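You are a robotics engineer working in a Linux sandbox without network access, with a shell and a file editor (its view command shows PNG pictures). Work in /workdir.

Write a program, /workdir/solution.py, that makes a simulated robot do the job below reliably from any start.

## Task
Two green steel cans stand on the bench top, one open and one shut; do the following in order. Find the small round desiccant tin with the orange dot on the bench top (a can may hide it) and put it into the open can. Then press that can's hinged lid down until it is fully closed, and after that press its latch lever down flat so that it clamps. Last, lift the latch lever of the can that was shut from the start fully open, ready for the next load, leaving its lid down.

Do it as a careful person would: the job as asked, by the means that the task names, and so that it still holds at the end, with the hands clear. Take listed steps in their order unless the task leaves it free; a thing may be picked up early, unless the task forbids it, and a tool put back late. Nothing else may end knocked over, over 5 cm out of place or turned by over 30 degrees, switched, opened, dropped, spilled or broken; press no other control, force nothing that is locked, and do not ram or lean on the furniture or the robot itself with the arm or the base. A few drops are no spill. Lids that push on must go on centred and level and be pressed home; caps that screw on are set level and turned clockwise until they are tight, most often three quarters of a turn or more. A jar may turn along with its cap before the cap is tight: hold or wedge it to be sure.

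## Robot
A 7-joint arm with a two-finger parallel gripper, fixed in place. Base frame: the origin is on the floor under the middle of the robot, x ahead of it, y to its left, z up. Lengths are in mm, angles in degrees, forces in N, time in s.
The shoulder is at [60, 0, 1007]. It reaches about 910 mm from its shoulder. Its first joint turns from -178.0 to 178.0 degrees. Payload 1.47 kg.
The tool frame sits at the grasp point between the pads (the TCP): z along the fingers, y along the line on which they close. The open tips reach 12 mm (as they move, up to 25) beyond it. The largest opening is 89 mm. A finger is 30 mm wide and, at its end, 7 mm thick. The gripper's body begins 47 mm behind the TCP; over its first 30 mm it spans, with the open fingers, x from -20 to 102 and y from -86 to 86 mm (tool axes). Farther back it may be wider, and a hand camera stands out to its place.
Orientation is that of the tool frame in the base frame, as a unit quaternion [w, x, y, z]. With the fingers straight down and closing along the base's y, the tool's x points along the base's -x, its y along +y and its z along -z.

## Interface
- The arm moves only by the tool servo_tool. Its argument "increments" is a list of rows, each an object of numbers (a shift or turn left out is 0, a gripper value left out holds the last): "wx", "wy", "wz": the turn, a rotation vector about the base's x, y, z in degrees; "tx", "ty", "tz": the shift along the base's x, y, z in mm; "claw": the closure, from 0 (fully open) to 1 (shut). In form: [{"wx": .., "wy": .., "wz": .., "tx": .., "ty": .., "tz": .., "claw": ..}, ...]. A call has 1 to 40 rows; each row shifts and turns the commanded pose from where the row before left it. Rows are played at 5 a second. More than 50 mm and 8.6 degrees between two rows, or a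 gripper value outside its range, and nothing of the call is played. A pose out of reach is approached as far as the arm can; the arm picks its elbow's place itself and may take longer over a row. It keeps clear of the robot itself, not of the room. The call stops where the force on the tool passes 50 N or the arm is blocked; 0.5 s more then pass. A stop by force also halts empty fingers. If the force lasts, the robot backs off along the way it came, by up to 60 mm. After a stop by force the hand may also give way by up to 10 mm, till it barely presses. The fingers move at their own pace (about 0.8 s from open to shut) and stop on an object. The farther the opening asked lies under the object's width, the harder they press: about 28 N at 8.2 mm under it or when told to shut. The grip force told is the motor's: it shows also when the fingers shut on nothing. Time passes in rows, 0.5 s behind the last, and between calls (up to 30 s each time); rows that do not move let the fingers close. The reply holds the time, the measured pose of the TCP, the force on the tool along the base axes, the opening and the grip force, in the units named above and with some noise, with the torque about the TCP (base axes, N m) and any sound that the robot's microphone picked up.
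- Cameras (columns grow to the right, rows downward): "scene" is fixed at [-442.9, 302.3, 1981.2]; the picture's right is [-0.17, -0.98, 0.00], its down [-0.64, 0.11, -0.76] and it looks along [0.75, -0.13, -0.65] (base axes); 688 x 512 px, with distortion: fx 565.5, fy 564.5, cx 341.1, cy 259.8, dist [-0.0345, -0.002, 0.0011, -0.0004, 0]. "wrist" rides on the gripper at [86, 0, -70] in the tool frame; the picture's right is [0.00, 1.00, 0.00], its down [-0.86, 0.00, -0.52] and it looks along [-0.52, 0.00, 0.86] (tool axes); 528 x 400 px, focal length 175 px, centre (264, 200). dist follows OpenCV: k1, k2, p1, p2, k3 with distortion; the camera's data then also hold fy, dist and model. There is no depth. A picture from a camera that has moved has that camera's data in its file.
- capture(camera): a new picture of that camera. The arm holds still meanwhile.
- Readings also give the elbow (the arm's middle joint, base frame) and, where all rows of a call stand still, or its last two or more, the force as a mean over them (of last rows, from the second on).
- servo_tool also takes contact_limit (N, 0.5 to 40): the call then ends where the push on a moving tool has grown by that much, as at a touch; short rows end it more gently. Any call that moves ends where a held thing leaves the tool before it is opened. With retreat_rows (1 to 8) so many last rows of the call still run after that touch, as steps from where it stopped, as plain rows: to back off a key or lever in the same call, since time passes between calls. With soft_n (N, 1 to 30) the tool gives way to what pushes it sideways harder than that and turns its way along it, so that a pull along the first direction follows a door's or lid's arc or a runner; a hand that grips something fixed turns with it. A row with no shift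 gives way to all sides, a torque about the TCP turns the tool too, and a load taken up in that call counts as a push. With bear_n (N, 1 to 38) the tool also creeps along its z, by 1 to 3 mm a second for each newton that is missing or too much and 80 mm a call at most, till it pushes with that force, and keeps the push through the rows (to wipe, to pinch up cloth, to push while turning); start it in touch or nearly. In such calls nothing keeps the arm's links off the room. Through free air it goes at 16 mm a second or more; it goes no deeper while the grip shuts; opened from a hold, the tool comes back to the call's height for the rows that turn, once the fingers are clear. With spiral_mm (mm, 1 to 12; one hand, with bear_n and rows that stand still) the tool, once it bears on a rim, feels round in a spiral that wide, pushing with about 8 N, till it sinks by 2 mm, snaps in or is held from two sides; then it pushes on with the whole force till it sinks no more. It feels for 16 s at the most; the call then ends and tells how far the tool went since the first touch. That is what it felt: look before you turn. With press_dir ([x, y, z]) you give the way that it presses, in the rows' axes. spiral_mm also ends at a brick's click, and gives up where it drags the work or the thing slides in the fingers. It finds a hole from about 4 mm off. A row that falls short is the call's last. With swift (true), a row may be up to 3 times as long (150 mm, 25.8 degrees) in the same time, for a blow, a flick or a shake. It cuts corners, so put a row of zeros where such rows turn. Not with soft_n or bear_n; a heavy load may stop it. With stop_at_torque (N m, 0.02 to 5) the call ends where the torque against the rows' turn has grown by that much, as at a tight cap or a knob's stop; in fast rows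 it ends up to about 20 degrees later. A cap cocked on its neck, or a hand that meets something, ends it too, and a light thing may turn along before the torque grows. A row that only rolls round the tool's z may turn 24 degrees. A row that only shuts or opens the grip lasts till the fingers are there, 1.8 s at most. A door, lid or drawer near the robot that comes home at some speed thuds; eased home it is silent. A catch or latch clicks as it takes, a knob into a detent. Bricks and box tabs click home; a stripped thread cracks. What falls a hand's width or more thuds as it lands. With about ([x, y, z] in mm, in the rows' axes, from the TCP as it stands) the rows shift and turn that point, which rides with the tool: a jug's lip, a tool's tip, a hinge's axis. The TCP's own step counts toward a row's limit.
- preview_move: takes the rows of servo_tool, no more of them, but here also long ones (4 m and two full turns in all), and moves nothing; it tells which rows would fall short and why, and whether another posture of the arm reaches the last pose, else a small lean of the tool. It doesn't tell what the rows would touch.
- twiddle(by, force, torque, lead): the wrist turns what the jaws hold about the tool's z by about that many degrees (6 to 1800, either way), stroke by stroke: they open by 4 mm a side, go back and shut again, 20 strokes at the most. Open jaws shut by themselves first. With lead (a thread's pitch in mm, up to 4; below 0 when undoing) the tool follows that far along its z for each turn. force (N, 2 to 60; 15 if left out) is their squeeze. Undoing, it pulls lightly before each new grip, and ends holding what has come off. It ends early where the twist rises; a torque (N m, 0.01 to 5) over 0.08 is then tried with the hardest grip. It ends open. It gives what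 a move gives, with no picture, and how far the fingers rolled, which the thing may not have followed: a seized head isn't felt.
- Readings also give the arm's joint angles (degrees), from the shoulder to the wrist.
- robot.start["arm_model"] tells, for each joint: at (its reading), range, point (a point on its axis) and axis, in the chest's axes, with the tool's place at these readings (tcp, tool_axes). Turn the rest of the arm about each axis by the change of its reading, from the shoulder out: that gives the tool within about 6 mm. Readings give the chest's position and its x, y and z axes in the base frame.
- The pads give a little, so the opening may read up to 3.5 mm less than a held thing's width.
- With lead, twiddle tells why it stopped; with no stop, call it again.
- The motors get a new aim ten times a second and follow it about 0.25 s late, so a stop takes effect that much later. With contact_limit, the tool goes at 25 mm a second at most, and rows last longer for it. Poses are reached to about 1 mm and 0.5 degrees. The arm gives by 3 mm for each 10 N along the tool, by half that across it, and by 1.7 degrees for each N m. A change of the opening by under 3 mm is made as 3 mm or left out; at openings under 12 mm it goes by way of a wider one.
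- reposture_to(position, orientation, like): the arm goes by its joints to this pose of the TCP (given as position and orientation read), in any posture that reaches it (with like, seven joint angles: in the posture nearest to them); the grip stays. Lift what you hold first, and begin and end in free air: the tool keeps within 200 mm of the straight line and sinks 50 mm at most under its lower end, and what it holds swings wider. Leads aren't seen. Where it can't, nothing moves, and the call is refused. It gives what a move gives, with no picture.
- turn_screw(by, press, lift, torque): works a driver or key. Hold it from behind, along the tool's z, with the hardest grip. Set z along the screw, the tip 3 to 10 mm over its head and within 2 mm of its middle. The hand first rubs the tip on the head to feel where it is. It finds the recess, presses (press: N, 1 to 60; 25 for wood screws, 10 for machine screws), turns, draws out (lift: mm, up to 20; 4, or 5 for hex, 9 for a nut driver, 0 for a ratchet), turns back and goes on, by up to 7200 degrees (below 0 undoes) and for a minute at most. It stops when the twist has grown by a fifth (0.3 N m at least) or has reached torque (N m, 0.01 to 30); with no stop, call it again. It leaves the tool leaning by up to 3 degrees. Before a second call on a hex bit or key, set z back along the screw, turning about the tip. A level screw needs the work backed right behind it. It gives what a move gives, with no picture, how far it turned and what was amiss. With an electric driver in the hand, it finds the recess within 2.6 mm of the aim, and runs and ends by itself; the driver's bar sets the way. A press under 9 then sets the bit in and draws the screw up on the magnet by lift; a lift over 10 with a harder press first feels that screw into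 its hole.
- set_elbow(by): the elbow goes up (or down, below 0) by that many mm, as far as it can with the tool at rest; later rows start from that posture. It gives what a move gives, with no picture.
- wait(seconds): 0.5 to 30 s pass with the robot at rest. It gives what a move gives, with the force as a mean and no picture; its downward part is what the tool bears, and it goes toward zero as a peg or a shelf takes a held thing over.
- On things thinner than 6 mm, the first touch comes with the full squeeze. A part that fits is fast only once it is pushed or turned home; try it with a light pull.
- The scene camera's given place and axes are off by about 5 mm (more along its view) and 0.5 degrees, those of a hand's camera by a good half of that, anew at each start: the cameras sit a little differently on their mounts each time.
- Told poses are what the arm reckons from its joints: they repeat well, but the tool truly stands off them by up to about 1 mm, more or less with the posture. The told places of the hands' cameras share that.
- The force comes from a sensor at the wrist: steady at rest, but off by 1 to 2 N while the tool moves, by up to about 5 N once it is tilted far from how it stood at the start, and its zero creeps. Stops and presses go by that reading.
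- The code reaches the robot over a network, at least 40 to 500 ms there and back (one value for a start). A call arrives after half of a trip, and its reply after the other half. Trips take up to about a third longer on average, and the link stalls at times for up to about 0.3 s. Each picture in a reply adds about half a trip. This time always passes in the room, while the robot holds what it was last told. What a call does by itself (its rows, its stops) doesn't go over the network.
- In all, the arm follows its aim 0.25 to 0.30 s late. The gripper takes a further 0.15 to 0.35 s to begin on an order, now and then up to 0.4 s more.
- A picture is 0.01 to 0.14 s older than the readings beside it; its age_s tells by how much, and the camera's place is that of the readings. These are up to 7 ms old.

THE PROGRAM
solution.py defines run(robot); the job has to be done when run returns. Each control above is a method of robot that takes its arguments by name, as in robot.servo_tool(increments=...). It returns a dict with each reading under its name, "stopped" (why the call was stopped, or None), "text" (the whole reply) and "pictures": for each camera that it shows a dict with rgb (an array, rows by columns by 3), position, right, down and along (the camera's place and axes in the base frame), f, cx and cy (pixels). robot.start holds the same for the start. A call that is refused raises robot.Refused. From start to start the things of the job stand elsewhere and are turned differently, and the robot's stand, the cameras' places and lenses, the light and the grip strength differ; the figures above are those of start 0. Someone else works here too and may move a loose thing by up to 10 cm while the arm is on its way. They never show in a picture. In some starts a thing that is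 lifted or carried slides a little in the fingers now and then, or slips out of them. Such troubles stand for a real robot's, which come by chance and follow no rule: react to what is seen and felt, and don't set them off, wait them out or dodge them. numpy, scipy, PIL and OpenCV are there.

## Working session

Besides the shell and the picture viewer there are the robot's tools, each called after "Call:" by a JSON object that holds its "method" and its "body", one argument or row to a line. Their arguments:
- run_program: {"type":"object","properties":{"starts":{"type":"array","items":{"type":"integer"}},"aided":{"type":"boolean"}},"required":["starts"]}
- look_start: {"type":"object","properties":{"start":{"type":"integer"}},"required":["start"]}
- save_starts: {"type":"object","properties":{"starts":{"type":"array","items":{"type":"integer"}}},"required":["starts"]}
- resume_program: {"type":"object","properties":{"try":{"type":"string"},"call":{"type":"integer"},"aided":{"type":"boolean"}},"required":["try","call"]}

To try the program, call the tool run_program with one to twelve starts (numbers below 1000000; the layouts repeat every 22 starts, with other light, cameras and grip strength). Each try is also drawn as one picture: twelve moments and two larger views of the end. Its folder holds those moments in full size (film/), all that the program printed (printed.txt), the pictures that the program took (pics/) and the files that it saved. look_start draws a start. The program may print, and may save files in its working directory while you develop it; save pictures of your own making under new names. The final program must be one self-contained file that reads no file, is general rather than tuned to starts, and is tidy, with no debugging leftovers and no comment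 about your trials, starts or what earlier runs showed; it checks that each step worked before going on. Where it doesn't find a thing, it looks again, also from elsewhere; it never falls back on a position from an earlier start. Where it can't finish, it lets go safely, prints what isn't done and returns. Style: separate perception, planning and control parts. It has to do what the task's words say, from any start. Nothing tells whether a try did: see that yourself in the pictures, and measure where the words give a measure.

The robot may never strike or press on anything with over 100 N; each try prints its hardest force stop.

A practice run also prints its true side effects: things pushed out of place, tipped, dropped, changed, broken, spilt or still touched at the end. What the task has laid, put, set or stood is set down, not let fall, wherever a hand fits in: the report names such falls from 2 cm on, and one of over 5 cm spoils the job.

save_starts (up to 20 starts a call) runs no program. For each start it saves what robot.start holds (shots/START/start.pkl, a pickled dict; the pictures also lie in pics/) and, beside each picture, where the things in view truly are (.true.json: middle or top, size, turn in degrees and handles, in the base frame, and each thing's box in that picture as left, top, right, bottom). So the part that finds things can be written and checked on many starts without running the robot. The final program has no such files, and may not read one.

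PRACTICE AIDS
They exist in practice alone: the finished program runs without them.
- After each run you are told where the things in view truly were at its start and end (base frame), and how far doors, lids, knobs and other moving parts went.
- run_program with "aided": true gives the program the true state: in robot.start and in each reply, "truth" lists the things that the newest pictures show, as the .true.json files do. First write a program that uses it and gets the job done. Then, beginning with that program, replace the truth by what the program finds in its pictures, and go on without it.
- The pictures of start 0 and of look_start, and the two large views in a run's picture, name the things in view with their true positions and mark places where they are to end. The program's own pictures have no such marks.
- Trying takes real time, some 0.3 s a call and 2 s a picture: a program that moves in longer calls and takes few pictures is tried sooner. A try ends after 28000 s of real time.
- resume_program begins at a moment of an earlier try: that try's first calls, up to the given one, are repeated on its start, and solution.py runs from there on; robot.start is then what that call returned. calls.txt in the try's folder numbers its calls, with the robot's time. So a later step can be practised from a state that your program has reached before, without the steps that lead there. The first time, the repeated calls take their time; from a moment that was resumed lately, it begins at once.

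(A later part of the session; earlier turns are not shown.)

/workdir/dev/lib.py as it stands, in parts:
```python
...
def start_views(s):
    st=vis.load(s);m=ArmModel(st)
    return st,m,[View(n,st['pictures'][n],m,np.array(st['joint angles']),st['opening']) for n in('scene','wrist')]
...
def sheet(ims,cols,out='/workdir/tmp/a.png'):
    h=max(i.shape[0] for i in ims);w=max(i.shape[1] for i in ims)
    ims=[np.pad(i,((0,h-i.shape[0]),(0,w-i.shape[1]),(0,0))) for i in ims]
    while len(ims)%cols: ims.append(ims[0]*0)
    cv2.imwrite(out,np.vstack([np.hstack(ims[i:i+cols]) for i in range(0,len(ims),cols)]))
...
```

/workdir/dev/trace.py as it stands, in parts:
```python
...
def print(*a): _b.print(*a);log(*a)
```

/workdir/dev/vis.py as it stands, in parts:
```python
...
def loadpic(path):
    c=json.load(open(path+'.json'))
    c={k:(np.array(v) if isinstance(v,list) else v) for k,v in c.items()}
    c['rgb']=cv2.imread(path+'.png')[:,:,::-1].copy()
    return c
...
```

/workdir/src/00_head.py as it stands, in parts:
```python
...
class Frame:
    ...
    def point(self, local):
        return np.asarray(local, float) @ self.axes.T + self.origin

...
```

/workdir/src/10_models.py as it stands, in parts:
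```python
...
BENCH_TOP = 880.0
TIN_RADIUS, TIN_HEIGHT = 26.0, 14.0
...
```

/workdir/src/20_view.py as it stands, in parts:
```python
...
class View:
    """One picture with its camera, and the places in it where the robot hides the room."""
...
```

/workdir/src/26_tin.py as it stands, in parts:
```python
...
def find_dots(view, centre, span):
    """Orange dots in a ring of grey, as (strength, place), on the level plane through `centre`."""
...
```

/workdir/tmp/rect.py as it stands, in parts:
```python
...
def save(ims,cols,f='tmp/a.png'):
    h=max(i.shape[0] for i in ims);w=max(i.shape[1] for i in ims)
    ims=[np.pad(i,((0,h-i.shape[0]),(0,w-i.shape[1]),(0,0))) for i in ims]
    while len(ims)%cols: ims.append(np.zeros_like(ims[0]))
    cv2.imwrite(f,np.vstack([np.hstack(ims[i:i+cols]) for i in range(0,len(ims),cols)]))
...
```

```bash
cd /workdir && python3 -c "
from PIL import Image
d='runs/042_start1013/pics/'
ims=[Image.open(d+n).convert('RGB') for n in ['093_wrist.png','103_wrist.png','104_scene.png']]
ims.append(Image.open('runs/042_start1013/film/10_171s.png').convert('RGB'))
W=sum(i.width for i in ims[:2]);
s=Image.new('RGB',(1400,940))
s.paste(ims[0],(0,0));s.paste(ims[1],(540,0));s.paste(ims[2],(0,410));s.paste(ims[3],(700,410))
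s.save('tmp/v1013.png')
"; sed -n 1,400p src/50_job.py
```

```text
# ======================================================================================
# The job
# ======================================================================================

class Job:
    """The steps of the job. Each checks its own outcome, and raises Failure where that is wrong."""
    CAMERAS = ("wrist", "scene")

    def __init__(self, robot):
        self.model = ArmModel(robot.start)
        self.planner, self.observer = Planner(self.model), Observer(self.model)
        self.arm = Arm(robot, self.planner)
        self.views = [self.observer.view(name, robot.start["pictures"][name], self.arm.posture, self.arm.opening)
                      for name in self.CAMERAS]
        self.pick, self.decoys = None, []

    @property
    def scene(self):
        return self.observer.scene

    @property
    def holding_tin(self):
        return self.arm.holds(2 * TIN_RADIUS)

    def carry_out(self):
        steps = [("finding the two cans", self.find_cans, 6),
                 ("making sure that a can is open", self.open_load_can, 6),
                 ("putting the tin into the open can", self.load_tin, 16),
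                 ("closing that can's lid", self.close_lid, 6),
                 ("clamping its latch", self.clamp_latch, 6),
                 ("lifting the other can's latch lever", lambda: self.lift_lever(SPARE), 6)]
        for number, (name, step, tries) in enumerate(steps):
            if not self.attempt(name, step, tries):
                self.attempt("letting go", self.let_go, 2)
                print("Not done:", "; ".join(name for name, _, _ in steps[number:]))
                return
        print("The job is done.")

    def attempt(self, name, step, tries):
        for _ in range(tries):
            try:
                step()
                return True
            except Failure as failure:
                print(f"While {name}: {failure}")
                self.arm.back_out()
        return False

    # ---------------------------------------------------------------------------- looking and going

    def take_pictures(self):
        self.views = [self.observer.view(name, self.arm.picture(name), self.arm.posture, self.arm.opening)
                      for name in self.CAMERAS]

    def inspect(self):
        """Take new pictures and bring the places of the cans up to date. True if one had been moved."""
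        self.take_pictures()
        return self.observer.follow_cans(self.views)

    def go_to(self, strokes, boxes, shunned=()):
        """Go to the beginning of the best way to make one of the strokes, and return its plan.

        Ways that resemble one of the `shunned` plans come last.
        """
        def over_bench(postures):
            return self.scene.bench.holds(self.model.tool_poses(postures)[0], 30)

        plans, choices = self.planner.plans(self.arm.posture, *strokes), []
        for plan in sorted(plans, key=lambda plan: any(map(plan.resembles, shunned))):
            if len(choices) < 4 and not any(map(plan.resembles, choices)):
                choices.append(plan)
        for rule in (over_bench, None) if self.holding_tin else (None,):
            for plan in choices:
                if self.arm.travel(plan.posture, Obstacles(boxes), plan.stroke.OPENING, rule):
                    return plan
        raise Failure("no way was found for the arm")

    def look(self, points, target, distance, more=(), **ranges):
        """Bring the hand's camera to see some points, keeping clear of the boxes in `more` as well."""
        screens = self.scene.boxes()
        boxes = screens + list(more)
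        self.go_to([Look(self.model, boxes, screens, points, target, distance, **ranges)], boxes)

    def survey(self, can, more=(), extra=np.zeros((0, 3))):
        """Look down on a can from nearby."""
        self.look(np.vstack([can.rim(), extra]), can.rim().mean(0), (230, 400), more)

    def approach(self, make_strokes, check=None, more=()):
        """Go to the beginning of a stroke, look again from there, and return a plan that fits what is seen."""
        tried = []
        for _ in range(5):
            strokes = make_strokes()
            tried_twice = [plan for plan in tried if sum(map(plan.resembles, tried)) > 1]
            plan = self.go_to(strokes, self.scene.boxes() + list(more), tried_twice)
            tried.append(plan)
            moved = self.inspect()
            if check:
                check()
            stroke = make_strokes()[strokes.index(plan.stroke)]
            plan = None if moved else self.planner.adjust(self.arm.posture, stroke, plan.variant)
            if plan:
                self.follow(plan.poses["hover"], "the arm could not get into place")
                self.arm.trail = []
                return plan
        raise Failure("no stroke fitted what was seen from nearby")

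    def follow(self, poses, trouble, **options):
        if not self.arm.move(poses, **options):
            raise Failure(trouble)

    # ---------------------------------------------------------------------------- the steps

    def find_cans(self):
        """Read the cans from the first pictures, and then again after a closer look at each."""
        views = list(self.views)
        possible = self.observer.find_cans(views)
        for index in (LOAD, SPARE):
            self.look_for_can(index, [box for can in possible for box in can.boxes()])
            self.take_pictures()
            views += self.views
            possible = self.observer.find_cans(views)
        if not self.observer.tracker:
            raise Failure("two cans were not seen")
        self.observer.follow_cans(self.views)
        if not self.scene.load_can.lid:
            self.observer.find_latch_end(views, LOAD)

    def look_for_can(self, index, boxes):
        """Look from nearby; or from high up, if the cans were not seen or their reading leaves the arm no way."""
        def from_nearby():
            self.survey(self.scene.cans[index], boxes, self.scene.cans[1 - index].rim()[::3])

        if not (self.observer.tracker and self.attempt("going to a can", from_nearby, 1)):
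            boxes = boxes + [BASE.box((220, -1000, 0), (1200, 1000, BENCH_TOP + 300))]
            target = np.array([450, self.planner.random.uniform(-300, 500), BENCH_TOP + Can.HEIGHT])
            self.go_to([Look(self.model, boxes, [], target[None], target, (450, 650))], boxes)

    def open_load_can(self):
        """Where both cans stand shut, the one that is not in the spare can's place has to be opened first."""
        if self.scene.load_can.lever < Can.LEVER_OPEN:
            try:
                self.lift_lever(LOAD)
            except Failure:
                if not self.scene.load_can.lever:
                    self.observer.turn_round(LOAD)
                raise
        if not self.scene.load_can.lid:
            self.raise_lid()

    def raise_lid(self):
        plan = self.pinch(lambda: [RaiseLid(self.scene)], "lid's handle")
        raised = self.arm.move(plan.poses["swing"], 25, contact_limit=15)
        held = self.arm.holds(RaiseLid.WIDTH)
        if raised:
            self.arm.unload()
        elif held:
            self.arm.back_out()
        self.release(plan)
        if not (raised and held):
            raise Failure("the lid did not swing open")
        self.observer.assume(LOAD, lid=Can.LID_OPEN)
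        self.survey(self.scene.load_can)

    def load_tin(self):
        if not self.holding_tin:
            self.search_tin()
            if self.scene.load_can.covers(self.scene.tin):
                return
            self.pick_tin()
        self.place_tin()

    def search_tin(self):
        """Find the tin, looking wherever it could still be hidden."""
        self.inspect()
        spots = self.observer.hiding_places()
        centre = self.arm.pose.origin if self.observer.tin_may_be_upturned else self.scene.load_can.frame.origin
        for _ in range(10):
            if self.observer.find_tin(self.views, decoys=self.decoys):
                return
            spots = self.observer.unseen(self.views, spots)
            if not len(spots):
                break
            crowds = (np.linalg.norm(spots[:, None] - spots, axis=2) < 120).sum(1)
            likely = crowds / (1 + (np.linalg.norm((spots - centre)[:, :2], axis=1) / 300) ** 4)
            target = spots[np.argmax(likely)]
            self.look(spots[np.linalg.norm(spots - target, axis=1) < 250], target, (250, 450))
            self.inspect()
        self.decoys = []
        raise Failure("the tin was not found")

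    def pick_tin(self):
        def find_again():
            expected = self.scene.tin
            if not self.observer.find_tin(self.views[:1], expected, 160):
                self.decoys.append(expected)
                raise Failure("the tin is not where it was seen")

        plan = self.approach(lambda: [PickTin(self.scene)], find_again)
        self.follow(plan.poses["descend"], "the fingers met something over the tin", contact_limit=4)
        self.arm.grip(0)
        if not self.holding_tin:
            self.arm.grip(PickTin.OPENING)
            raise Failure("the fingers missed the tin")
        self.pick, self.observer.tin_may_be_upturned = plan, True
        self.follow(plan.poses["lift"], "the tin could not be lifted", speed=60)

    def place_tin(self):
        def still_held():
            if not self.holding_tin:
                raise Failure("the tin slipped out of the fingers")

        tin_axis = UP @ self.pick.poses["descend"][-1].axes
        plan = self.approach(lambda: [PlaceTin(self.scene, tin_axis)], still_held)
        down = self.arm.move(plan.poses["descend"], contact_limit=6)
        still_held()
        if not down:
            raise Failure("the hand met the can")
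        seat = plan.poses["seat"][0]
        self.arm.move([seat.shifted(seat.axes[:, 2] * 22)], 15, contact_limit=4)
        self.arm.grip(PlaceTin.RELEASE)
        self.arm.back_out()
        self.inspect()
        seen = self.observer.find_tin(self.views[:1], seat.origin, 100)
        if not (seen and self.scene.load_can.covers(self.scene.tin)):
            raise Failure("the tin is not seen in the can")

    def close_lid(self):
        """Until the fingers have felt the lid in its shut place, the arm also keeps clear of its open place."""
        opened = replace(self.scene.load_can, lid=Can.LID_OPEN)
        standing = opened.lid_boxes() + opened.lever_boxes()
        if self.scene.load_can.lid:
            self.lower_lid()
        self.survey(self.scene.load_can, standing)
        self.inspect()
        plan = self.approach(lambda: [PressLid(self.scene, standing)], more=standing)
        touch = plan.poses["touch"][0]
        self.follow(plan.poses["near"], "the fingers met something over the lid", contact_limit=6)
        self.arm.move([touch.shifted(-UP * 14)], 15, contact_limit=14)
        height = self.arm.pose.origin[2] - touch.origin[2]
        self.arm.back_out()
        if height < -8:
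            self.observer.assume(LOAD, lid=Can.LID_OPEN)
            raise Failure("the lid still stands open")
        if height > 2.5:
            self.free_lever(np.degrees(height / PressLid.RADIUS))
            raise Failure(f"the lid stood {height:.0f} mm over its shut place")

    def free_lever(self, ajar):
        """Make room for the open lever, if it is so near the other can that it may be what keeps the lid ajar."""
        if np.linalg.norm(DrawBack.clear_place(self.scene).place - self.scene.load_can.place) > 3:
            plan = self.pinch(lambda: [DrawBack(self.scene, ajar)], "lid's handle")
            self.arm.move(plan.poses["swing"], 15, contact_limit=20)
            self.release(plan)
            self.observer.assume_place(LOAD, plan.stroke.stages[-1])

    def lower_lid(self):
        plan = self.approach(lambda: [LowerLid(self.scene)])
        self.follow(plan.poses["insert"], "the fingers met the lid's edge", contact_limit=5)
        self.arm.grip(LowerLid.NARROW)
        self.follow(plan.poses["lower"], "the lid did not come down", speed=70)
        self.follow(plan.poses["withdraw"], "the finger stuck under the lid", speed=20)
        self.arm.move(plan.poses["leave"])
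        self.arm.trail = []
        self.observer.assume(LOAD, lid=0.0)

    def clamp_latch(self):
        plan = self.approach(lambda: [PressLever(self.scene), PressLeverFromSide(self.scene)])
        clicks, home = self.arm.clicks, plan.poses["home"][0]
        outward = self.scene.load_can.frame.axes[:, 0]
        if self.arm.move(plan.poses["push"], 40, contact_limit=6):
            self.arm.move([home.shifted(-outward * 7)], 8, contact_limit=4)
        gap = (self.arm.pose.origin - home.origin) @ outward
        if not (abs(gap) < 4 or self.arm.clicks > clicks):
            raise Failure(f"the lever stands {gap:.0f} mm off the can")
        self.observer.assume(LOAD, lever=0.0)
        self.arm.move(plan.poses["leave"], 50)
        self.arm.trail = []

    def lift_lever(self, index):
        """The picture has the last word; it is given more leeway where the hand felt the lever all the way."""
        swung = self.attempt("swinging the lever", lambda: self.swing_lever(index), 1)
        angle = self.see_lever(index)
        lifted = angle > Can.LEVER_OPEN - (7 if swung else 1)
        self.observer.assume(index, lever=Can.LEVER_OPEN if lifted else angle)
        if not lifted:
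            raise Failure(f"the lever is seen only {angle:.0f} degrees open")

    def swing_lever(self, index):
        self.survey(self.scene.cans[index])
        self.inspect()
        plan = self.pinch(lambda: [LiftLever(self.scene, index), LiftLeverFromSide(self.scene, index)], "lever")
        swung = self.arm.move(plan.poses["swing"], 25, contact_limit=15)
        held = self.arm.holds(plan.stroke.WIDTH)
        if held:
            self.arm.unload()
        self.release(plan)
        self.observer.assume(index, lever=Can.LEVER_OPEN)
        if not (swung and held):
            raise Failure("the lever did not follow all the way")

    def see_lever(self, index):
        """Measure how far a shut can's lever stands open. One that shows in none of three views lies flat."""
        can = self.scene.cans[index]
        swept = [replace(can, lever=angle) for angle in (0, 35, Can.LEVER_OPEN)]
        points = np.vstack([c.lip_frame.point([(4, y, -Can.LIP_LENGTH) for y in (-28, 28)]) for c in swept])
        boxes = self.scene.boxes() + [box for c in swept for box in c.lever_boxes()]
        screens = self.scene.cans[1 - index].boxes() + can.body_boxes() + can.lid_boxes()
        looks = [Look(self.model, boxes, screens, points, points.mean(0), (160, 300), (30, 65),
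                      (can.yaw + side - 25, can.yaw + side + 25)) for side in (-80, 80)]
        taken = []
        for _ in range(3):
            taken.append(self.go_to(looks, boxes, taken))
            self.inspect()
            angle = self.observer.lever_angle(self.views[0], index)
            if angle is not None:
                return angle
        return 0.0

    def pinch(self, make_strokes, part):
        """Take hold of a hinged part, and return the plan for swinging it."""
        plan = self.approach(make_strokes)
        self.follow(plan.poses["approach"], f"the fingers met something at the {part}", contact_limit=5)
        self.arm.grip(0)
        if not self.arm.holds(plan.stroke.WIDTH):
            self.arm.grip(plan.stroke.OPENING)
            raise Failure(f"the fingers missed the {part}")
        self.arm.trail = []
        return plan

    def release(self, plan):
        self.arm.grip(plan.stroke.OPENING)
        self.arm.move([self.arm.aim.shifted(-self.arm.aim.axes[:, 2] * Swing.LEAVE)], 50)
        self.arm.trail = []

    def let_go(self):
        """Set the tin down where it was taken from, if it is still in the hand."""
        if self.holding_tin:
            if not self.arm.travel(self.pick.posture, Obstacles(self.scene.boxes())):
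                raise Failure("no way was found for the arm")
            self.arm.move(self.pick.poses["descend"], contact_limit=4)
            self.arm.grip(PickTin.OPENING)
            self.arm.back_out()


def run(robot):
    Job(robot).carry_out()
```

View /workdir/tmp/v1013.png

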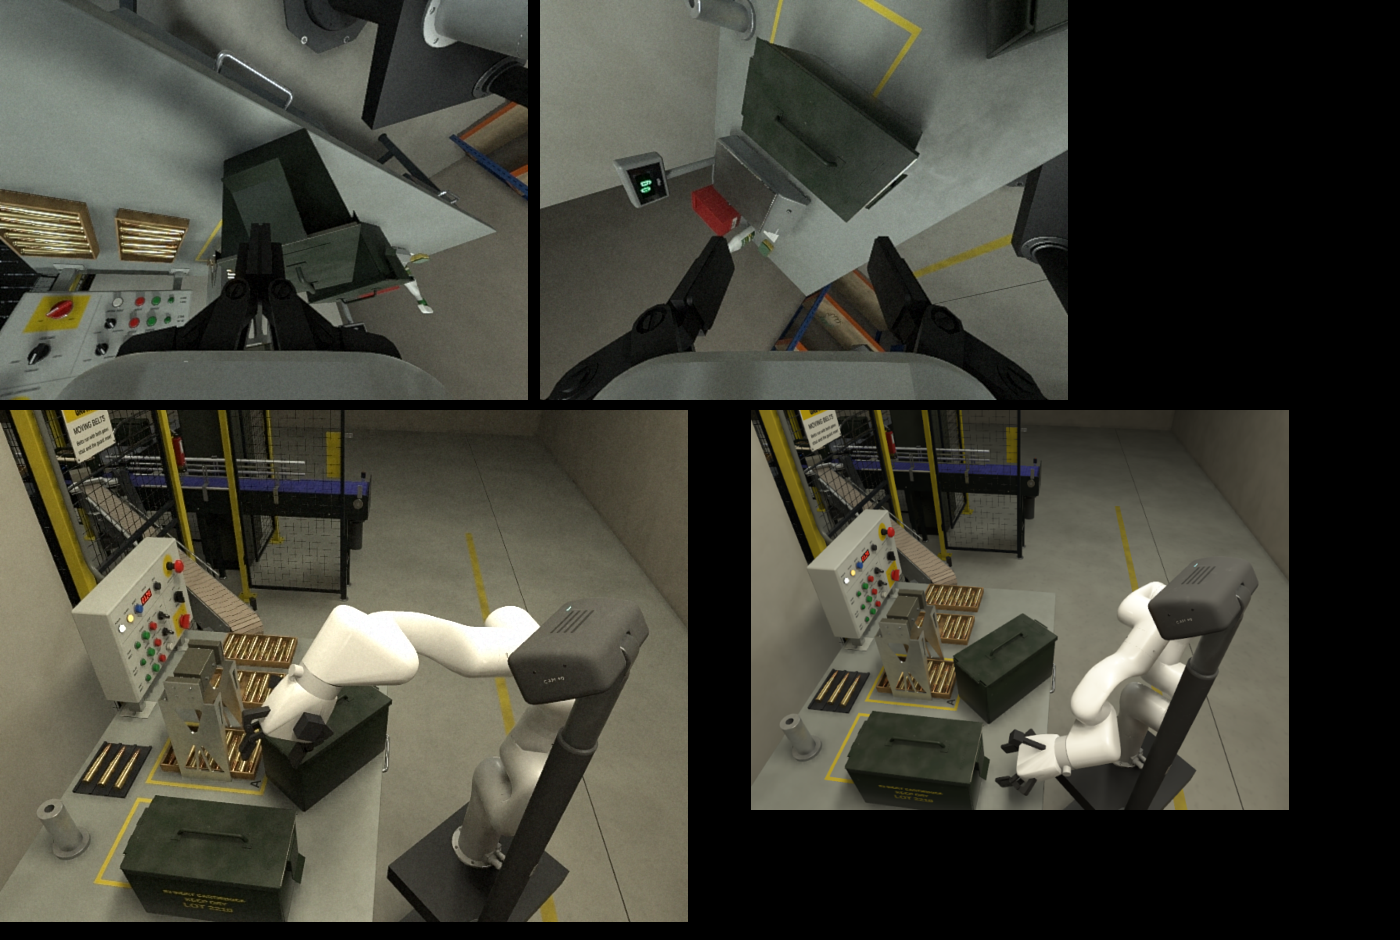

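```bash
cd /workdir && python3 -c "
from PIL import Image
d='runs/042_start1013/'
def crop(p,box,sz=(660,560)):
    im=Image.open(d+p).convert('RGB'); s=im.width/688
    im=im.crop([int(v*s) for v in box]).resize(sz,Image.LANCZOS)
    return im.point(lambda v:min(255,int(255*(v/255)**0.65)))
s=Image.new('RGB',(1990,560))
b=(250,230,420,375)
for i,p in enumerate(['pics/086_scene.png','pics/094_scene.png','pics/109_scene.png']):
    s.paste(crop(p,b),(i*665,0))
s.save('tmp/v1013b.png')
"; ls -la runs/042_start1013/pics | head -3; cat runs/042_start1013/printed.txt
```

```text
total 14384
drwxr-xr-x 2 agent agent   4096 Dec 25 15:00 .
drwxr-xr-x 4 agent agent   4096 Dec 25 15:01 ..
While putting the tin into the open can: the fingers missed the tin
The job is done.
```

View /workdir/tmp/v1013b.png

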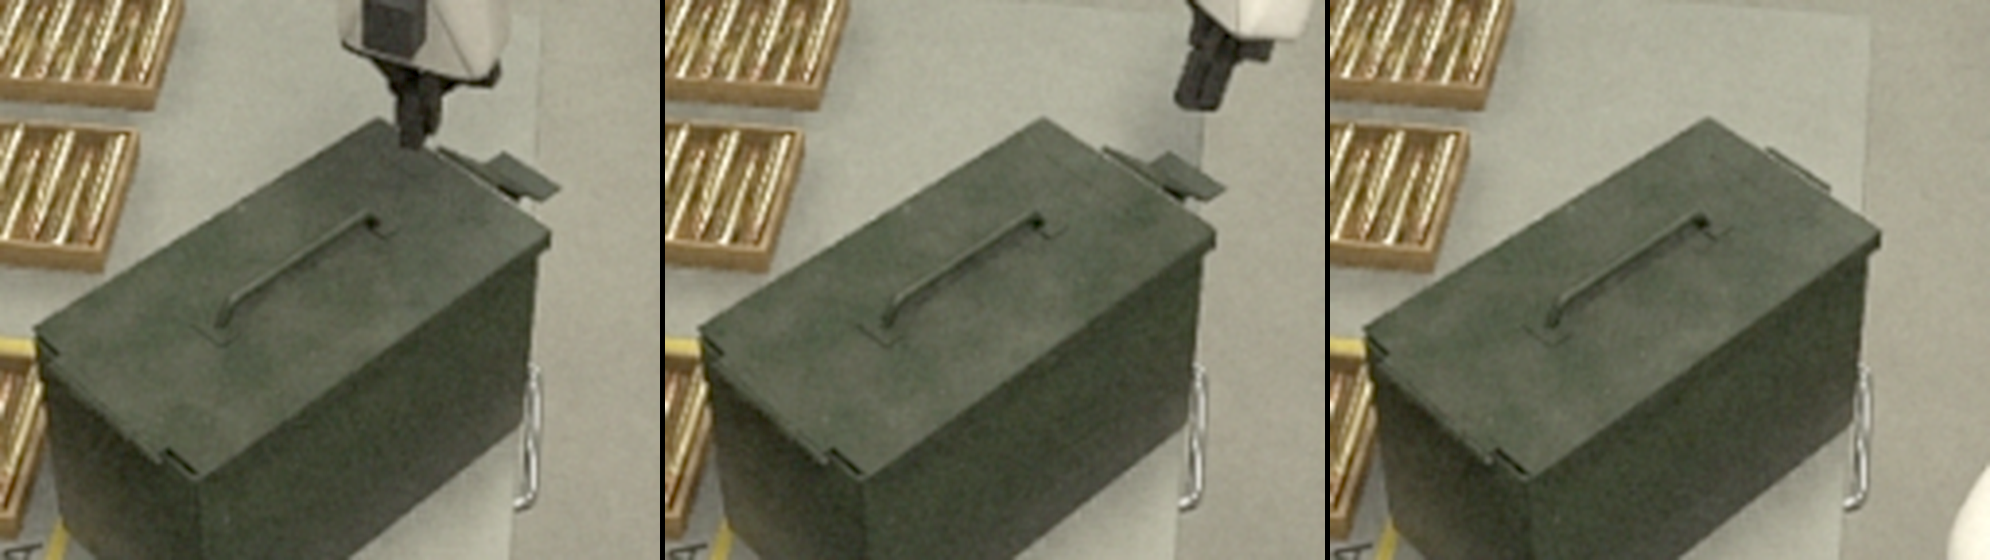

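```bash
cd /workdir && cat dev/lib.py && cat src/26_tin.py src/28_observer.py && sed -n 1,140p src/35_strokes.py
```

```text
import sys,time,glob,pickle;sys.path.insert(0,'/workdir/dev')
import vis
exec(''.join(open(f).read() for f in sorted(glob.glob('/workdir/src/*.py'))+['/workdir/dev/dbg.py']))
SAVED=sorted(int(p.split('/')[-1]) for p in glob.glob('/workdir/shots/*'))
def start_views(s):
    st=vis.load(s);m=ArmModel(st)
    return st,m,[View(n,st['pictures'][n],m,np.array(st['joint angles']),st['opening']) for n in('scene','wrist')]
def full_truth(s):
    T=true_things(vis.truth(s))
    if s>21:
        T0=true_things(vis.truth(s%22));T={**T0,**T}
    return T
def show(v,cans=(),k=1,paint=False,col=(0,0,255)):
    im=np.clip(v.rgb*220,0,255).astype(np.uint8)[:,:,::-1].copy();im=(255*(im/255.)**.75).astype(np.uint8)
    if paint: im=cv2.cvtColor(((v.paint+1)*127).astype(np.uint8),cv2.COLOR_GRAY2BGR)
    im=cv2.resize(im,None,fx=k,fy=k,interpolation=cv2.INTER_CUBIC)
    for c in cans:
        for b in c.outline_boxes():
            C=np.array([b.centre+b.axes@(b.half*[i,j,l]) for i in(-1,1) for j in(-1,1) for l in(-1,1)])
            for i in range(8):
                for d in(1,2,4):
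                    if not i&d:
                        for u in (v.project(np.linspace(C[i],C[i|d],30))+.5)*k:
                            if 0<=u[0]<im.shape[1] and 0<=u[1]<im.shape[0]: im[int(u[1]),int(u[0])]=col
    return im
def sheet(ims,cols,out='/workdir/tmp/a.png'):
    h=max(i.shape[0] for i in ims);w=max(i.shape[1] for i in ims)
    ims=[np.pad(i,((0,h-i.shape[0]),(0,w-i.shape[1]),(0,0))) for i in ims]
    while len(ims)%cols: ims.append(ims[0]*0)
    cv2.imwrite(out,np.vstack([np.hstack(ims[i:i+cols]) for i in range(0,len(ims),cols)]))
def run_views(run,s):
    import re,os
    st,m,V=start_views(s);L=[]
    for l in open(f'/workdir/runs/{run}/printed.txt'):
        g=re.search(r' op ([\d.-]+) [\d.-]+ q \[([^\]]*)\]',l)
        if g: L.append((np.array(list(map(float,g.group(2).split(',')))),float(g.group(1))))
    out=[]
    C=np.array([m.tool_frame(q).point([86,0,-70]) for q,_ in L]);D=np.array([m.tool_frame(q).axes@[-.52,0,.855] for q,_ in L])
    for f in sorted(glob.glob(f'/workdir/runs/{run}/pics/*_wrist.png'))[1:]:
        p=vis.loadpic(f[:-4]);i=np.argmin(np.linalg.norm(C-p['position'],axis=1)+300*np.linalg.norm(D-p['along'],axis=1))
        v=View('wrist',p,m,L[i][0],L[i][1],V[1].white);v.id=os.path.basename(f)[:3];out.append(v)
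    return st,m,V,out
def recs(run):
    R,st=pickle.load(open(f'/workdir/runs/{run}/rec.pkl','rb'))
    files={n:sorted(glob.glob(f'/workdir/runs/{run}/pics/*_{n}.png')) for n in('wrist','scene')}
    st['pictures']={n:vis.loadpic(files[n][0][:-4]) for n in files};m=ArmModel(st)
    for r in R:
        o=Observer(m);t=o.tracker=Tracker([Can(*c) for c in r['shapes']]);t.state=r['state'].copy();t.covariance=r['cov'].copy()
        o.bench=Bench(t.can(1));o.bench.frame=Frame(*r['bench'])
        V=[]
        for n,k,q,op,w in r['views']:
            o.whites[n]=w;v=o.view(n,vis.loadpic(files[n][k][:-4]),q,op);v.id=files[n][k].split('/')[-1][:3];V.append(v)
        yield o,V,r['truth']
def true_cans(T,scene):
    out=[None,None]
    for t in T:
        if t['name']=='can lid' or (t['name']=='can latch' and t['pivot'][2]<1070):
            u=np.cross(UP,unit(t['axis']));c=np.array(t['pivot'])+(150.5 if t['name']=='can lid' else -155)*u
            k=int(np.argmin([np.linalg.norm(c[:2]-s.place[:2]) for s in scene.cans]))
            if out[k] is None or t['name']=='can lid': out[k]=Can(c[0],c[1],np.degrees(np.arctan2(u[1],u[0])))
    return out
def err(c,t):
    if t is None: return -1
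    return max(np.linalg.norm(c.frame.point([x,0,0])-t.frame.point([x,0,0])) for x in(-150,150))
def level_picture(view, centre, span, step):
    """A view redrawn on the level plane through `centre`. Returns the plane's points and their colours."""
    offsets = np.arange(-span, span + 1, step)
    plane = centre + np.stack(np.broadcast_arrays(offsets[:, None], offsets[None], 0.0), -1)
    pixels = view.project(plane).astype(np.float32)
    return plane, cv2.remap(view.rgb, pixels[..., 0], pixels[..., 1], cv2.INTER_LINEAR)


def ring_offsets(radius, count):
    angles = np.linspace(0, 2 * np.pi, count, endpoint=False)
    return radius * np.column_stack([np.cos(angles), np.sin(angles)])


def find_dots(view, centre, span):
    """Orange dots in a ring of grey, as (strength, place), on the level plane through `centre`."""
    step = 2.0
    plane, colours = level_picture(view, centre, span, step)
    red, green, blue = cv2.split(cv2.GaussianBlur(colours, (0, 0), 2.5 / step))
    total = red + green + blue + 0.1
    warmth, redness = (red - blue) / total, (red - green) / total
    dots = []
    for peak in np.argwhere((warmth == ndimage.maximum_filter(warmth, 9)) & (warmth > 0.06) & (red - blue > 0.04)):
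        here, ring = tuple(peak), (peak + ring_offsets(21 / step, 12))[:, ::-1]
        ring_warmth = sample(warmth, ring)
        rise, unevenness = warmth[here] - np.median(ring_warmth), np.ptp(ring_warmth)
        if rise < 0.08 or unevenness > 0.4 * rise or abs(np.median(ring_warmth)) > 0.07:
            continue
        hue = (redness[here] - np.median(sample(redness, ring))) / rise
        near = tuple(slice(max(k - 8, 0), k + 9) for k in peak)
        share = np.clip(5 * (warmth[near] - warmth[here]) / rise + 3, 0, 1)
        diameter = 2 * step * np.sqrt(share.sum() / np.pi)
        if 0.33 < hue < 0.8 and 11 < diameter < 26 and np.median(sample(total, ring)) > 0.45 * total[here]:
            dots.append((float(rise - 2 * unevenness), np.average(plane[near].reshape(-1, 3), 0, share.ravel())))
    return dots


def find_discs(view, centre, span):
    """Plain grey discs of the tin's size, as (strength, place): an upturned tin shows no dot.

    The tin is lighter or warmer than its ground, so that the tone rises towards its middle all round its edge.
    """
    step, ways = 2.0, ring_offsets(1.0, 32).astype(np.float32)
    plane, colours = level_picture(view, centre, span, step)
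    red, green, blue = cv2.split(cv2.GaussianBlur(colours, (0, 0), 2.0 / step))
    total = red + green + blue + 0.15
    warmth = (red - blue) / total
    slope_x, slope_y = np.gradient(np.log(total) + 5 * warmth, step)
    steepness = np.hypot(slope_x, slope_y) + 0.0015
    roundness = np.zeros_like(total)
    for x, y in ways:
        facing = np.maximum(-(x * slope_x + y * slope_y) - 2.5 * np.abs(x * slope_y - y * slope_x), 0) / steepness
        for radius, weight in ((TIN_RADIUS, 1), (TIN_RADIUS - 8, -0.5), (TIN_RADIUS + 9, -0.5)):
            shift = np.c_[np.eye(2), np.array([y, x]) * -radius / step]
            roundness += weight / len(ways) * cv2.warpAffine(facing, shift, facing.shape[::-1])
    discs = []
    for peak in np.argwhere((roundness == ndimage.maximum_filter(roundness, 15)) & (roundness > 0.31)):
        here, near = tuple(peak), tuple(slice(max(k - 3, 0), k + 4) for k in peak)
        share = np.maximum(roundness[near] - 0.8 * roundness[here], 0)
        if abs(np.median(sample(warmth, (peak + ways * 20 / step)[:, ::-1]))) < 0.07:
            discs.append((float(roundness[here]), np.average(plane[near].reshape(-1, 3), 0, share.ravel())))
    return discs


class Observer:
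    """Turns pictures into a Scene, and keeps that up to date."""
    OPEN_BONUS, CLOSE_CALL = 15.0, 45.0

    def __init__(self, model):
        self.model, self.whites = model, {}
        self.tracker = self.bench = self.tin = None
        self.tin_may_be_upturned = False

    def view(self, name, picture, posture, opening):
        view = View(name, picture, self.model, posture, opening, self.whites.get(name))
        self.whites[name] = view.white
        if self.tracker:
            view.camera = self.tracker.camera(view)
        return view

    @property
    def scene(self):
        return Scene(self.bench, self.tracker.can(LOAD), self.tracker.can(SPARE), self.tin)

    def assume(self, index, **angles):
        """Take note of a new angle of a can's lid or lever; the hand may have nudged the can meanwhile."""
        self.tracker.shapes[index] = replace(self.tracker.shapes[index], **angles)
        self.tracker.loosen(index)

    def assume_place(self, index, can):
        """Take note that the hand has moved a can to about this place."""
        self.tracker.put(index, self.tracker.can(index).moved_to(can.place))

    def turn_round(self, index):
        """Take note that a shut can has its latch at the other end."""
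        self.tracker.state[self.tracker.CANS[index]] += [0, 0, 180]

    def find_cans(self, views):
        """Start afresh from these views. Returns every can that they may show, on any likely reading."""
        earlier = [self.scene.cans] if self.tracker else []
        readings = [(score + self.OPEN_BONUS * bool(can.lid), can, shut)
                    for score, can, shut in CanSearch(views).pairs(earlier)]
        readings.sort(key=lambda reading: -reading[0])
        self.tracker = None
        if readings and readings[0][2]:
            _, can, shut = readings[0]
            roles = [(can, shut)] if can.lid else [(can, shut), (shut, can)]
            pairs = [(load, replace(spare, yaw=spare.yaw + half)) for load, spare in roles for half in (0, 180)]
            self.tracker = Tracker(max(pairs, key=lambda pair: self._trays_seen(views, Bench(pair[1]))))
            self.tracker.refine(views, Bench(self.tracker.can(SPARE)).boxes())
            self.bench = Bench(self.tracker.can(SPARE))
        return [can for score, *cans in readings if score > readings[0][0] - self.CLOSE_CALL for can in cans if can]

    @staticmethod
    def _trays_seen(views, bench):
        """How well the views show brass where this bench would have its trays; its front must face the robot."""
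        votes = 0.0
        for view in views:
            pixels = view.project(bench.tray_tops())
            red, blue = (sample(view.rgb[..., k], pixels[view.shows(pixels)]) for k in (0, 2))
            votes += np.sum(red > 1.35 * blue + 0.03)
        return votes + 20 * (bench.frame.local(np.zeros(3))[0] < 0)

    def follow_cans(self, views):
        """Refine the places of the cans, and find them again if they were moved. True if one was."""
        fixtures, search, moved = self.bench.boxes(), CanSearch(views), False
        staying = deepcopy(self.tracker).refine(views, fixtures)
        for index in (LOAD, SPARE):
            can, other = self.tracker.can(index), self.tracker.can(1 - index)
            rough = search.best_place(can, other, can.place[:2] - 125, can.place[:2] + 126,
                                      can.yaw + np.arange(-30, 31, 15))
            rivals = []
            for guess in [rough or can] + [replace(can, yaw=can.yaw + twist) for twist in (-7, 0, 7)]:
                tracker = deepcopy(self.tracker)
                tracker.put(index, guess)
                rivals.append((tracker.refine(views, fixtures)[index], tracker.can(index)))
            support, found = max(rivals, key=lambda rival: rival[0])
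            near = np.linalg.norm(found.frame.origin - can.frame.origin) < 25  # may be a neighbour's edge
            if support > staying[index] + 0.2 * abs(staying[index]) + (40 if near else 20):
                self.tracker.put(index, found)
                moved = True
        self.tracker.refine(views, fixtures)
        bench = Bench(self.tracker.can(SPARE))
        if (self.bench.has_in_place(self.tracker.can(SPARE))
                or self._trays_seen(views, bench) > self._trays_seen(views, self.bench) + 15):
            self.bench = bench
        return moved

    def find_latch_end(self, views, index):
        """Turn a shut can round if the views show the outline of a lever rather at its other end."""
        can, screens = self.tracker.can(index), self.bench.boxes() + self.tracker.can(1 - index).outline_boxes()

        def support(guess):
            edges = [find_edges(view, guess, guess.outline_boxes()[4:], screens, 2, 3.0) for view in views]
            return sum(np.where(part.agreeing, 1, -0.6).sum() for part in edges)

        if support(replace(can, yaw=can.yaw + 180)) > support(can):
            self.turn_round(index)

    def lever_angle(self, view, index):
        """How far a view shows a shut can's lever to stand open, or None. The can may be a little off sideways."""
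        can, screens = self.tracker.can(index), self.bench.boxes() + self.tracker.can(1 - index).outline_boxes()

        def evidence(angle, shift):
            guess = replace(can.moved_to(can.place + shift * can.frame.axes[:, 1]), lever=angle)
            return lever_evidence(view, guess, screens) - shift ** 2 / 15

        best, angle = max((evidence(angle, shift), float(angle))
                          for angle in np.arange(0, Can.LEVER_OPEN + 1, 2) for shift in np.arange(-6, 6.1, 1.5))
        return angle if best > 2.5 else None

    def find_tin(self, views, near=None, span=900.0, decoys=()):
        """Look for the tin on the bench top or on the open can's floor. True if it was seen."""
        centre = np.r_[(600.0, 0.0) if near is None else near[:2], BENCH_TOP + TIN_HEIGHT]
        screens = self.scene.boxes()

        def seen_by(detect, cameras):
            return [(strength, np.linalg.norm(place - view.camera.origin), place)
                    for view in cameras for strength, place in detect(view, centre, span)
                    if self.bench.holds(place, -100) and in_sight(view.camera.origin, place[None], screens)[0]
                    and all(np.linalg.norm(place - decoy) > 50 for decoy in decoys)]

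        sightings = seen_by(find_dots, views)
        if not sightings and self.tin_may_be_upturned:
            sightings = seen_by(find_discs, [view for view in views if view.name == "wrist"])
        if sightings:
            clearest = max(sightings, key=lambda sighting: sighting[0])[2]
            same = [sighting for sighting in sightings if np.linalg.norm(sighting[2] - clearest) < 50]
            self.tin = min(same, key=lambda sighting: sighting[1])[2]
        return bool(sightings)

    def hiding_places(self):
        """A grid of the places within reach where the tin may lie."""
        spots = np.stack(np.meshgrid(np.arange(-300, 1000, 30.0), np.arange(-900, 901, 30.0),
                                     [BENCH_TOP + TIN_HEIGHT]), -1).reshape(-1, 3)
        spots = spots[self.bench.holds(spots) & (np.linalg.norm(spots - self.model.shoulder, axis=1) < 950)]
        return spots[Obstacles(self.scene.boxes()[1:]).distances(spots).min(1) > TIN_RADIUS - 8]

    def unseen(self, views, spots):
        """Those of the spots where none of the views would have shown the whole tin."""
        rings = spots[:, None] + np.c_[ring_offsets(TIN_RADIUS - 10, 4), np.zeros(4)]
        seen = np.zeros(len(spots), bool)
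        least_detail = 0.36 if self.tin_may_be_upturned else 0.17  # pixels to the mm
        for view in views:
            origin = view.camera.origin
            sharp = view.focal[0] * (origin[2] - spots[:, 2]) / ((spots - origin) ** 2).sum(1) > least_detail
            seen |= sharp & (view.shows(view.project(rings)) & in_sight(origin, rings, self.scene.boxes())).all(1)
        return spots[~seen]


def tips_at(point, axes, opening):
    """Tool pose that brings the middle of the finger tips to a point."""
    return Frame(point - axes[:, 2] * ArmModel.tip_reach(opening), axes)


def leaning(heading, lean, roll=0.0):
    """Fingers down and leaned, so that the hand stands off towards `heading`; then rolled."""
    return turn(UP, heading) @ turn([0, 1, 0], lean) @ np.diag([-1.0, 1.0, -1.0]) @ turn(UP, roll)


def tip_extent(axes, direction, half_span=ArmModel.PAD_THICKNESS):
    """How far the corners of the finger tips stand out from their middle in a direction."""
    x, y, _ = np.abs(direction @ axes)
    return x * ArmModel.PAD_HALF_WIDTH + y * half_span


class Stroke:
    """A move of the tool, in named phases, that can be made in many variants.

    RANGES gives each parameter of a variant either as a (low, high) span or as a list of choices.
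    """
    RANGES = {}
    DRAWS, LEAST_ROOM, AMPLE_ROOM, OPENING = 200, 3.0, 15.0, None

    def draw(self, random):
        return SimpleNamespace(**{name: random.uniform(*span) if isinstance(span, tuple) else random.choice(span)
                                  for name, span in self.RANGES.items()})

    def vary(self, variant, spread, random):
        values = dict(vars(variant))
        for name, span in self.RANGES.items():
            if isinstance(span, tuple):
                values[name] = float(np.clip(random.normal(values[name], spread * np.ptp(span)), *span))
        return SimpleNamespace(**values)

    def penalty(self, variant):
        return 0.0

    def phases(self, variant):
        """Yield the name and the waypoints of each phase, in order."""
        raise NotImplementedError

    def first_pose(self, variant):
        return next(self.phases(variant))[1][0].pose

    def waypoints(self, variant):
        return [waypoint for _, phase in self.phases(variant) for waypoint in phase]


class Look(Stroke):
    """Hold the hand's camera so that it sees as many as it can of some points round a target."""
    DRAWS, LEAST_ROOM, AMPLE_ROOM, OPENING = 120, 15.0, 40.0, ArmModel.OPEN

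    def __init__(self, model, boxes, screens, points, target, distance, elevation=(45, 88), azimuth=(-180, 180)):
        """The arm keeps clear of `boxes`; `screens` block the view. The ranges place the camera about the target."""
        self.RANGES = dict(distance=distance, elevation=elevation, azimuth=azimuth, roll=(-180, 180), dip=(5, 35))
        self.mount, self.obstacles, self.screens = model.camera, Obstacles(boxes), screens
        self.points, self.target = points, target

    def camera(self, variant):
        aimed = leaning(variant.azimuth, 90 - variant.elevation, variant.roll)
        return Frame(self.target - aimed[:, 2] * variant.distance, aimed @ turn([-1, 0, 0], variant.dip))

    def penalty(self, variant):
        """Points count as seen in the part of the picture above the fingers."""
        camera = self.camera(variant)
        x, y, z = camera.local(self.points).T
        framed = (np.abs(x) < 1.35 * z) & (y > -1.05 * z) & (y < 0.12 * z)
        return 120 * (1 - (framed & in_sight(camera.origin, self.points, self.screens)).mean())

    def phases(self, variant):
        camera = self.camera(variant)
        axes = camera.axes @ self.mount.axes.T
        yield "hover", [Waypoint(Frame(camera.origin - axes @ self.mount.origin, axes), self.obstacles, self.OPENING)]


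class PickTin(Stroke):
    """Come down on the tin and take it by its sides."""
    RANGES = dict(heading=(-180, 180), lean=(-38, 38))
    AMPLE_ROOM, OPENING, HOVER, TIP_HEIGHT = 18.0, 72.0, 70.0, 2.0

    def __init__(self, scene):
        self.tin = scene.tin
        top, *fixtures = scene.bench.boxes()
        self.obstacles = Obstacles(fixtures + scene.load_can.boxes() + scene.spare_can.boxes(), [top])

    def penalty(self, variant):
        return 0.7 * abs(variant.lean)

    def phases(self, variant):
        axes = leaning(variant.heading, variant.lean)
        downhill = -axes[:, 0] * np.sign(axes[2, 0]) * min(abs(variant.lean) / 3, 8)
        tips = np.r_[self.tin[:2] - downhill[:2], BENCH_TOP + self.TIP_HEIGHT + tip_extent(axes, UP)]
        grasp = tips_at(tips, axes, 2 * TIN_RADIUS)

        def above(height, opening):
            return Waypoint(grasp.shifted(-axes[:, 2] * height), self.obstacles, opening)

        yield "hover", [above(self.HOVER, self.OPENING)]
        yield "descend", [above(height, self.OPENING) for height in (45, 20, 0)]
        yield "lift", [above(height, 2 * TIN_RADIUS) for height in (25, 50)]


class PlaceTin(Stroke):
    """Lower the tin to the can's floor. The hand only fits in when it is turned aslant."""
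    RANGES = dict(along=(-80, 100), end=[0, 180], side=[1, -1], slant=(27, 34), pitch=(-25, 25))
    LEAST_ROOM, AMPLE_ROOM, HOVER, RELEASE = 2.0, 9.5, 235.0, 58.0

    def __init__(self, scene, tin_axis):
        """`tin_axis` is the held tin's axis in the tool frame."""
        self.can, self.tin_axis = scene.load_can, tin_axis
        self.obstacles = Obstacles(scene.boxes())
        cover = ArmModel.HAND + ArmModel.finger_spheres(self.RELEASE)
        self.centres, self.radii = np.array([centre for centre, _ in cover]), np.array([r for _, r in cover])

    def axes(self, variant):
        heading = self.can.yaw + variant.end + variant.side * variant.slant
        return turn(self.can.frame.axes[:, 1], variant.pitch) @ leaning(heading, 0)

    def penalty(self, variant):
        tilt = np.degrees(np.arccos(min(abs(self.axes(variant)[2] @ self.tin_axis), 1)))
        return 0.5 * tilt + 0.1 * abs(variant.pitch)

    def phases(self, variant):
        axes = self.axes(variant)
        across = self.centres @ (self.can.frame.axes[:, 1] @ axes)
        middle = ((across + self.radii).max() + (across - self.radii).min()) / 2
        floor = self.can.frame.point([variant.along, -middle, 0])

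        def at(height):
            tips = floor + axes[:, 2] * height / axes[2, 2]
            return Waypoint(tips_at(tips, axes, 2 * TIN_RADIUS), self.obstacles, self.RELEASE)

        yield "hover", [at(self.HOVER)]
        yield "descend", [at(height) for height in (195, 160, 125, 90, 60, 35)]
        yield "seat", [at(14)]


class LowerLid(Stroke):
    """Take the lid's side edge loosely between the fingers, and ease it down to just over the rim."""
```

```bash
cd /workdir && for r in 041_start1006 041_start1007 041_start1010 042_start1013 042_start1019; do echo $r; ls runs/$r/pics | grep png | head -22 | tr '\n' ' '; echo; done; cat tmp/t14.py
```

```text
041_start1006
000_scene.png 000_wrist.png 003_wrist.png 004_scene.png 007_wrist.png 008_scene.png 009_wrist.png 011_scene.png 023_wrist.png 024_scene.png 032_wrist.png 033_scene.png 035_wrist.png 036_scene.png 050_wrist.png 051_scene.png 059_wrist.png 060_scene.png 071_wrist.png 072_scene.png 085_wrist.png 086_scene.png 
041_start1007
000_scene.png 000_wrist.png 002_wrist.png 003_scene.png 007_wrist.png 008_scene.png 009_wrist.png 011_scene.png 024_wrist.png 025_scene.png 033_wrist.png 034_scene.png 036_wrist.png 037_scene.png 046_wrist.png 047_scene.png 055_wrist.png 056_scene.png 063_wrist.png 064_scene.png 076_wrist.png 077_scene.png 
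041_start1010
000_scene.png 000_wrist.png 004_wrist.png 005_scene.png 011_wrist.png 012_scene.png 013_wrist.png 015_scene.png 030_wrist.png 031_scene.png 036_wrist.png 037_scene.png 040_wrist.png 042_scene.png 051_wrist.png 052_scene.png 060_wrist.png 061_scene.png 075_wrist.png 076_scene.png 088_wrist.png 089_scene.png 
042_start1013
000_scene.png 000_wrist.png 003_wrist.png 004_scene.png 008_wrist.png 009_scene.png 010_wrist.png 012_scene.png 028_wrist.png 029_scene.png 036_wrist.png 038_scene.png 040_wrist.png 041_scene.png 050_wrist.png 051_scene.png 059_wrist.png 060_scene.png 068_wrist.png 069_scene.png 081_wrist.png 082_scene.png 
042_start1019
000_scene.png 000_wrist.png 003_wrist.png 004_scene.png 009_wrist.png 010_scene.png 011_wrist.png 013_scene.png 027_wrist.png 028_scene.png 033_wrist.png 034_scene.png 036_wrist.png 037_scene.png 046_wrist.png 047_scene.png 055_wrist.png 056_scene.png 069_wrist.png 070_scene.png 082_wrist.png 083_scene.png 
exec(open('dev/lib.py').read())
st,m,V=start_views(19);T=full_truth(19);P=Planner(m);q=np.array(st['joint angles'])
b=Bench(T['shut'])
tin=np.array([681,323,894.]);print('bench coords',b.frame.local(tin),'can coords',T['open'].frame.local(tin))
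for name,drop in(('all',[]),('no trays',[0,1,2]),('no frame',[4]),('neither',[0,1,2,4])):
    sc=Scene(b,T['open'],T['shut'],tin);s=PickTin(sc)
    top,*fx=b.boxes()
    s.obstacles=Obstacles([f for i,f in enumerate(fx) if i not in drop]+sc.load_can.boxes()+sc.spare_can.boxes(),[top]+[fx[i] for i in drop if i<3])
    pl=P.plans(q,s);print(name,len(pl),pl and (pl[0].variant,pl[0].room))
ims=[cv2.imread(f'runs/041_start1009/pics/{n}_wrist.png') for n in('041','053')]
sheet([cv2.resize((255*(i/255.)**.7).astype(np.uint8),None,fx=1.5,fy=1.5,interpolation=cv2.INTER_CUBIC) for i in ims],2)
```

```bash
cd /workdir && cat > tmp/t15.py <<'E'
exec(open('dev/lib.py').read())
R={'041_start1006':('023','032','035'),'041_start1007':('024','033','036'),'041_start1010':('030','036','040'),'042_start1013':('028','036','040'),'042_start1019':('027','033','036')}
ims=[]
for run,ids in R.items():
    s=int(run.split('start')[1])%22
    st,m,V=start_views(s)
    for i in ('000',)+ids:
        p=vis.loadpic(f'runs/{run}/pics/{i}_wrist')
        v=View('wrist',p,m,np.array(st['joint angles']),88)
        d=sorted(find_dots(v,np.r_[600,0,BENCH_TOP+TIN_HEIGHT],900),key=lambda d:-d[0])[:1]
        print(run,i,np.round(p['position']),[(round(a,2),np.round(b,1)) for a,b in d])
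        if i!='000': ims.append(cv2.imread(f'runs/{run}/pics/{i}_wrist.png')[::1,::1])
sheet([cv2.resize((255*(i/255.)**.75).astype(np.uint8),None,fx=.75,fy=.75,interpolation=cv2.INTER_AREA) for i in ims],3)
E
python3 tmp/t15.py
```

```text
041_start1006 000 [ 339.   79. 1300.] []
041_start1006 023 [ 643. -210.  988.] [(0.16, array([703.5, -74.2, 894. ]))]
041_start1006 032 [ 646. -209.  992.] [(0.24, array([ 667.9, -112.2,  894. ]))]
041_start1006 035 [ 623. -226. 1020.] [(0.23, array([ 668.8, -112.2,  894. ]))]
041_start1007 000 [ 235.   56. 1300.] []
041_start1007 024 [ 645.  192. 1045.] [(0.27, array([690.2, 119.4, 894. ]))]
041_start1007 033 [ 649.  194. 1045.] [(0.08, array([712.4,  61.5, 894. ]))]
041_start1007 036 [ 684.  143. 1044.] [(0.24, array([711.6,  63.6, 894. ]))]
041_start1010 000 [ 241.   11. 1300.] [(0.26, array([ 695.2, -146.5,  894. ]))]
041_start1010 030 [ 643. -204. 1045.] [(0.4, array([ 703.1, -140.9,  894. ]))]
041_start1010 036 [ 638. -203. 1044.] [(0.34, array([ 769.2, -158.9,  894. ]))]
041_start1010 040 [ 657. -170. 1032.] [(0.39, array([ 767. , -160.4,  894. ]))]
042_start1013 000 [ 236.   54. 1300.] [(0.17, array([799.6, -14.9, 894. ]))]
042_start1013 028 [ 855.  -12. 1060.] [(0.22, array([791.5,  -8.3, 894. ]))]
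042_start1013 036 [ 852.  -10. 1061.] [(0.08, array([749.9,  55.5, 894. ]))]
042_start1013 040 [ 828.   62. 1052.] [(0.15, array([750.3,  51.7, 894. ]))]
042_start1019 000 [ 240.   12. 1300.] []
042_start1019 027 [ 830.  190. 1067.] [(0.24, array([783.8, 181.1, 894. ]))]
042_start1019 033 [ 832.  186. 1066.] [(0.23, array([766.8, 130.8, 894. ]))]
042_start1019 036 [ 828.  111. 1060.] [(0.23, array([768.3, 132.1, 894. ]))]
```

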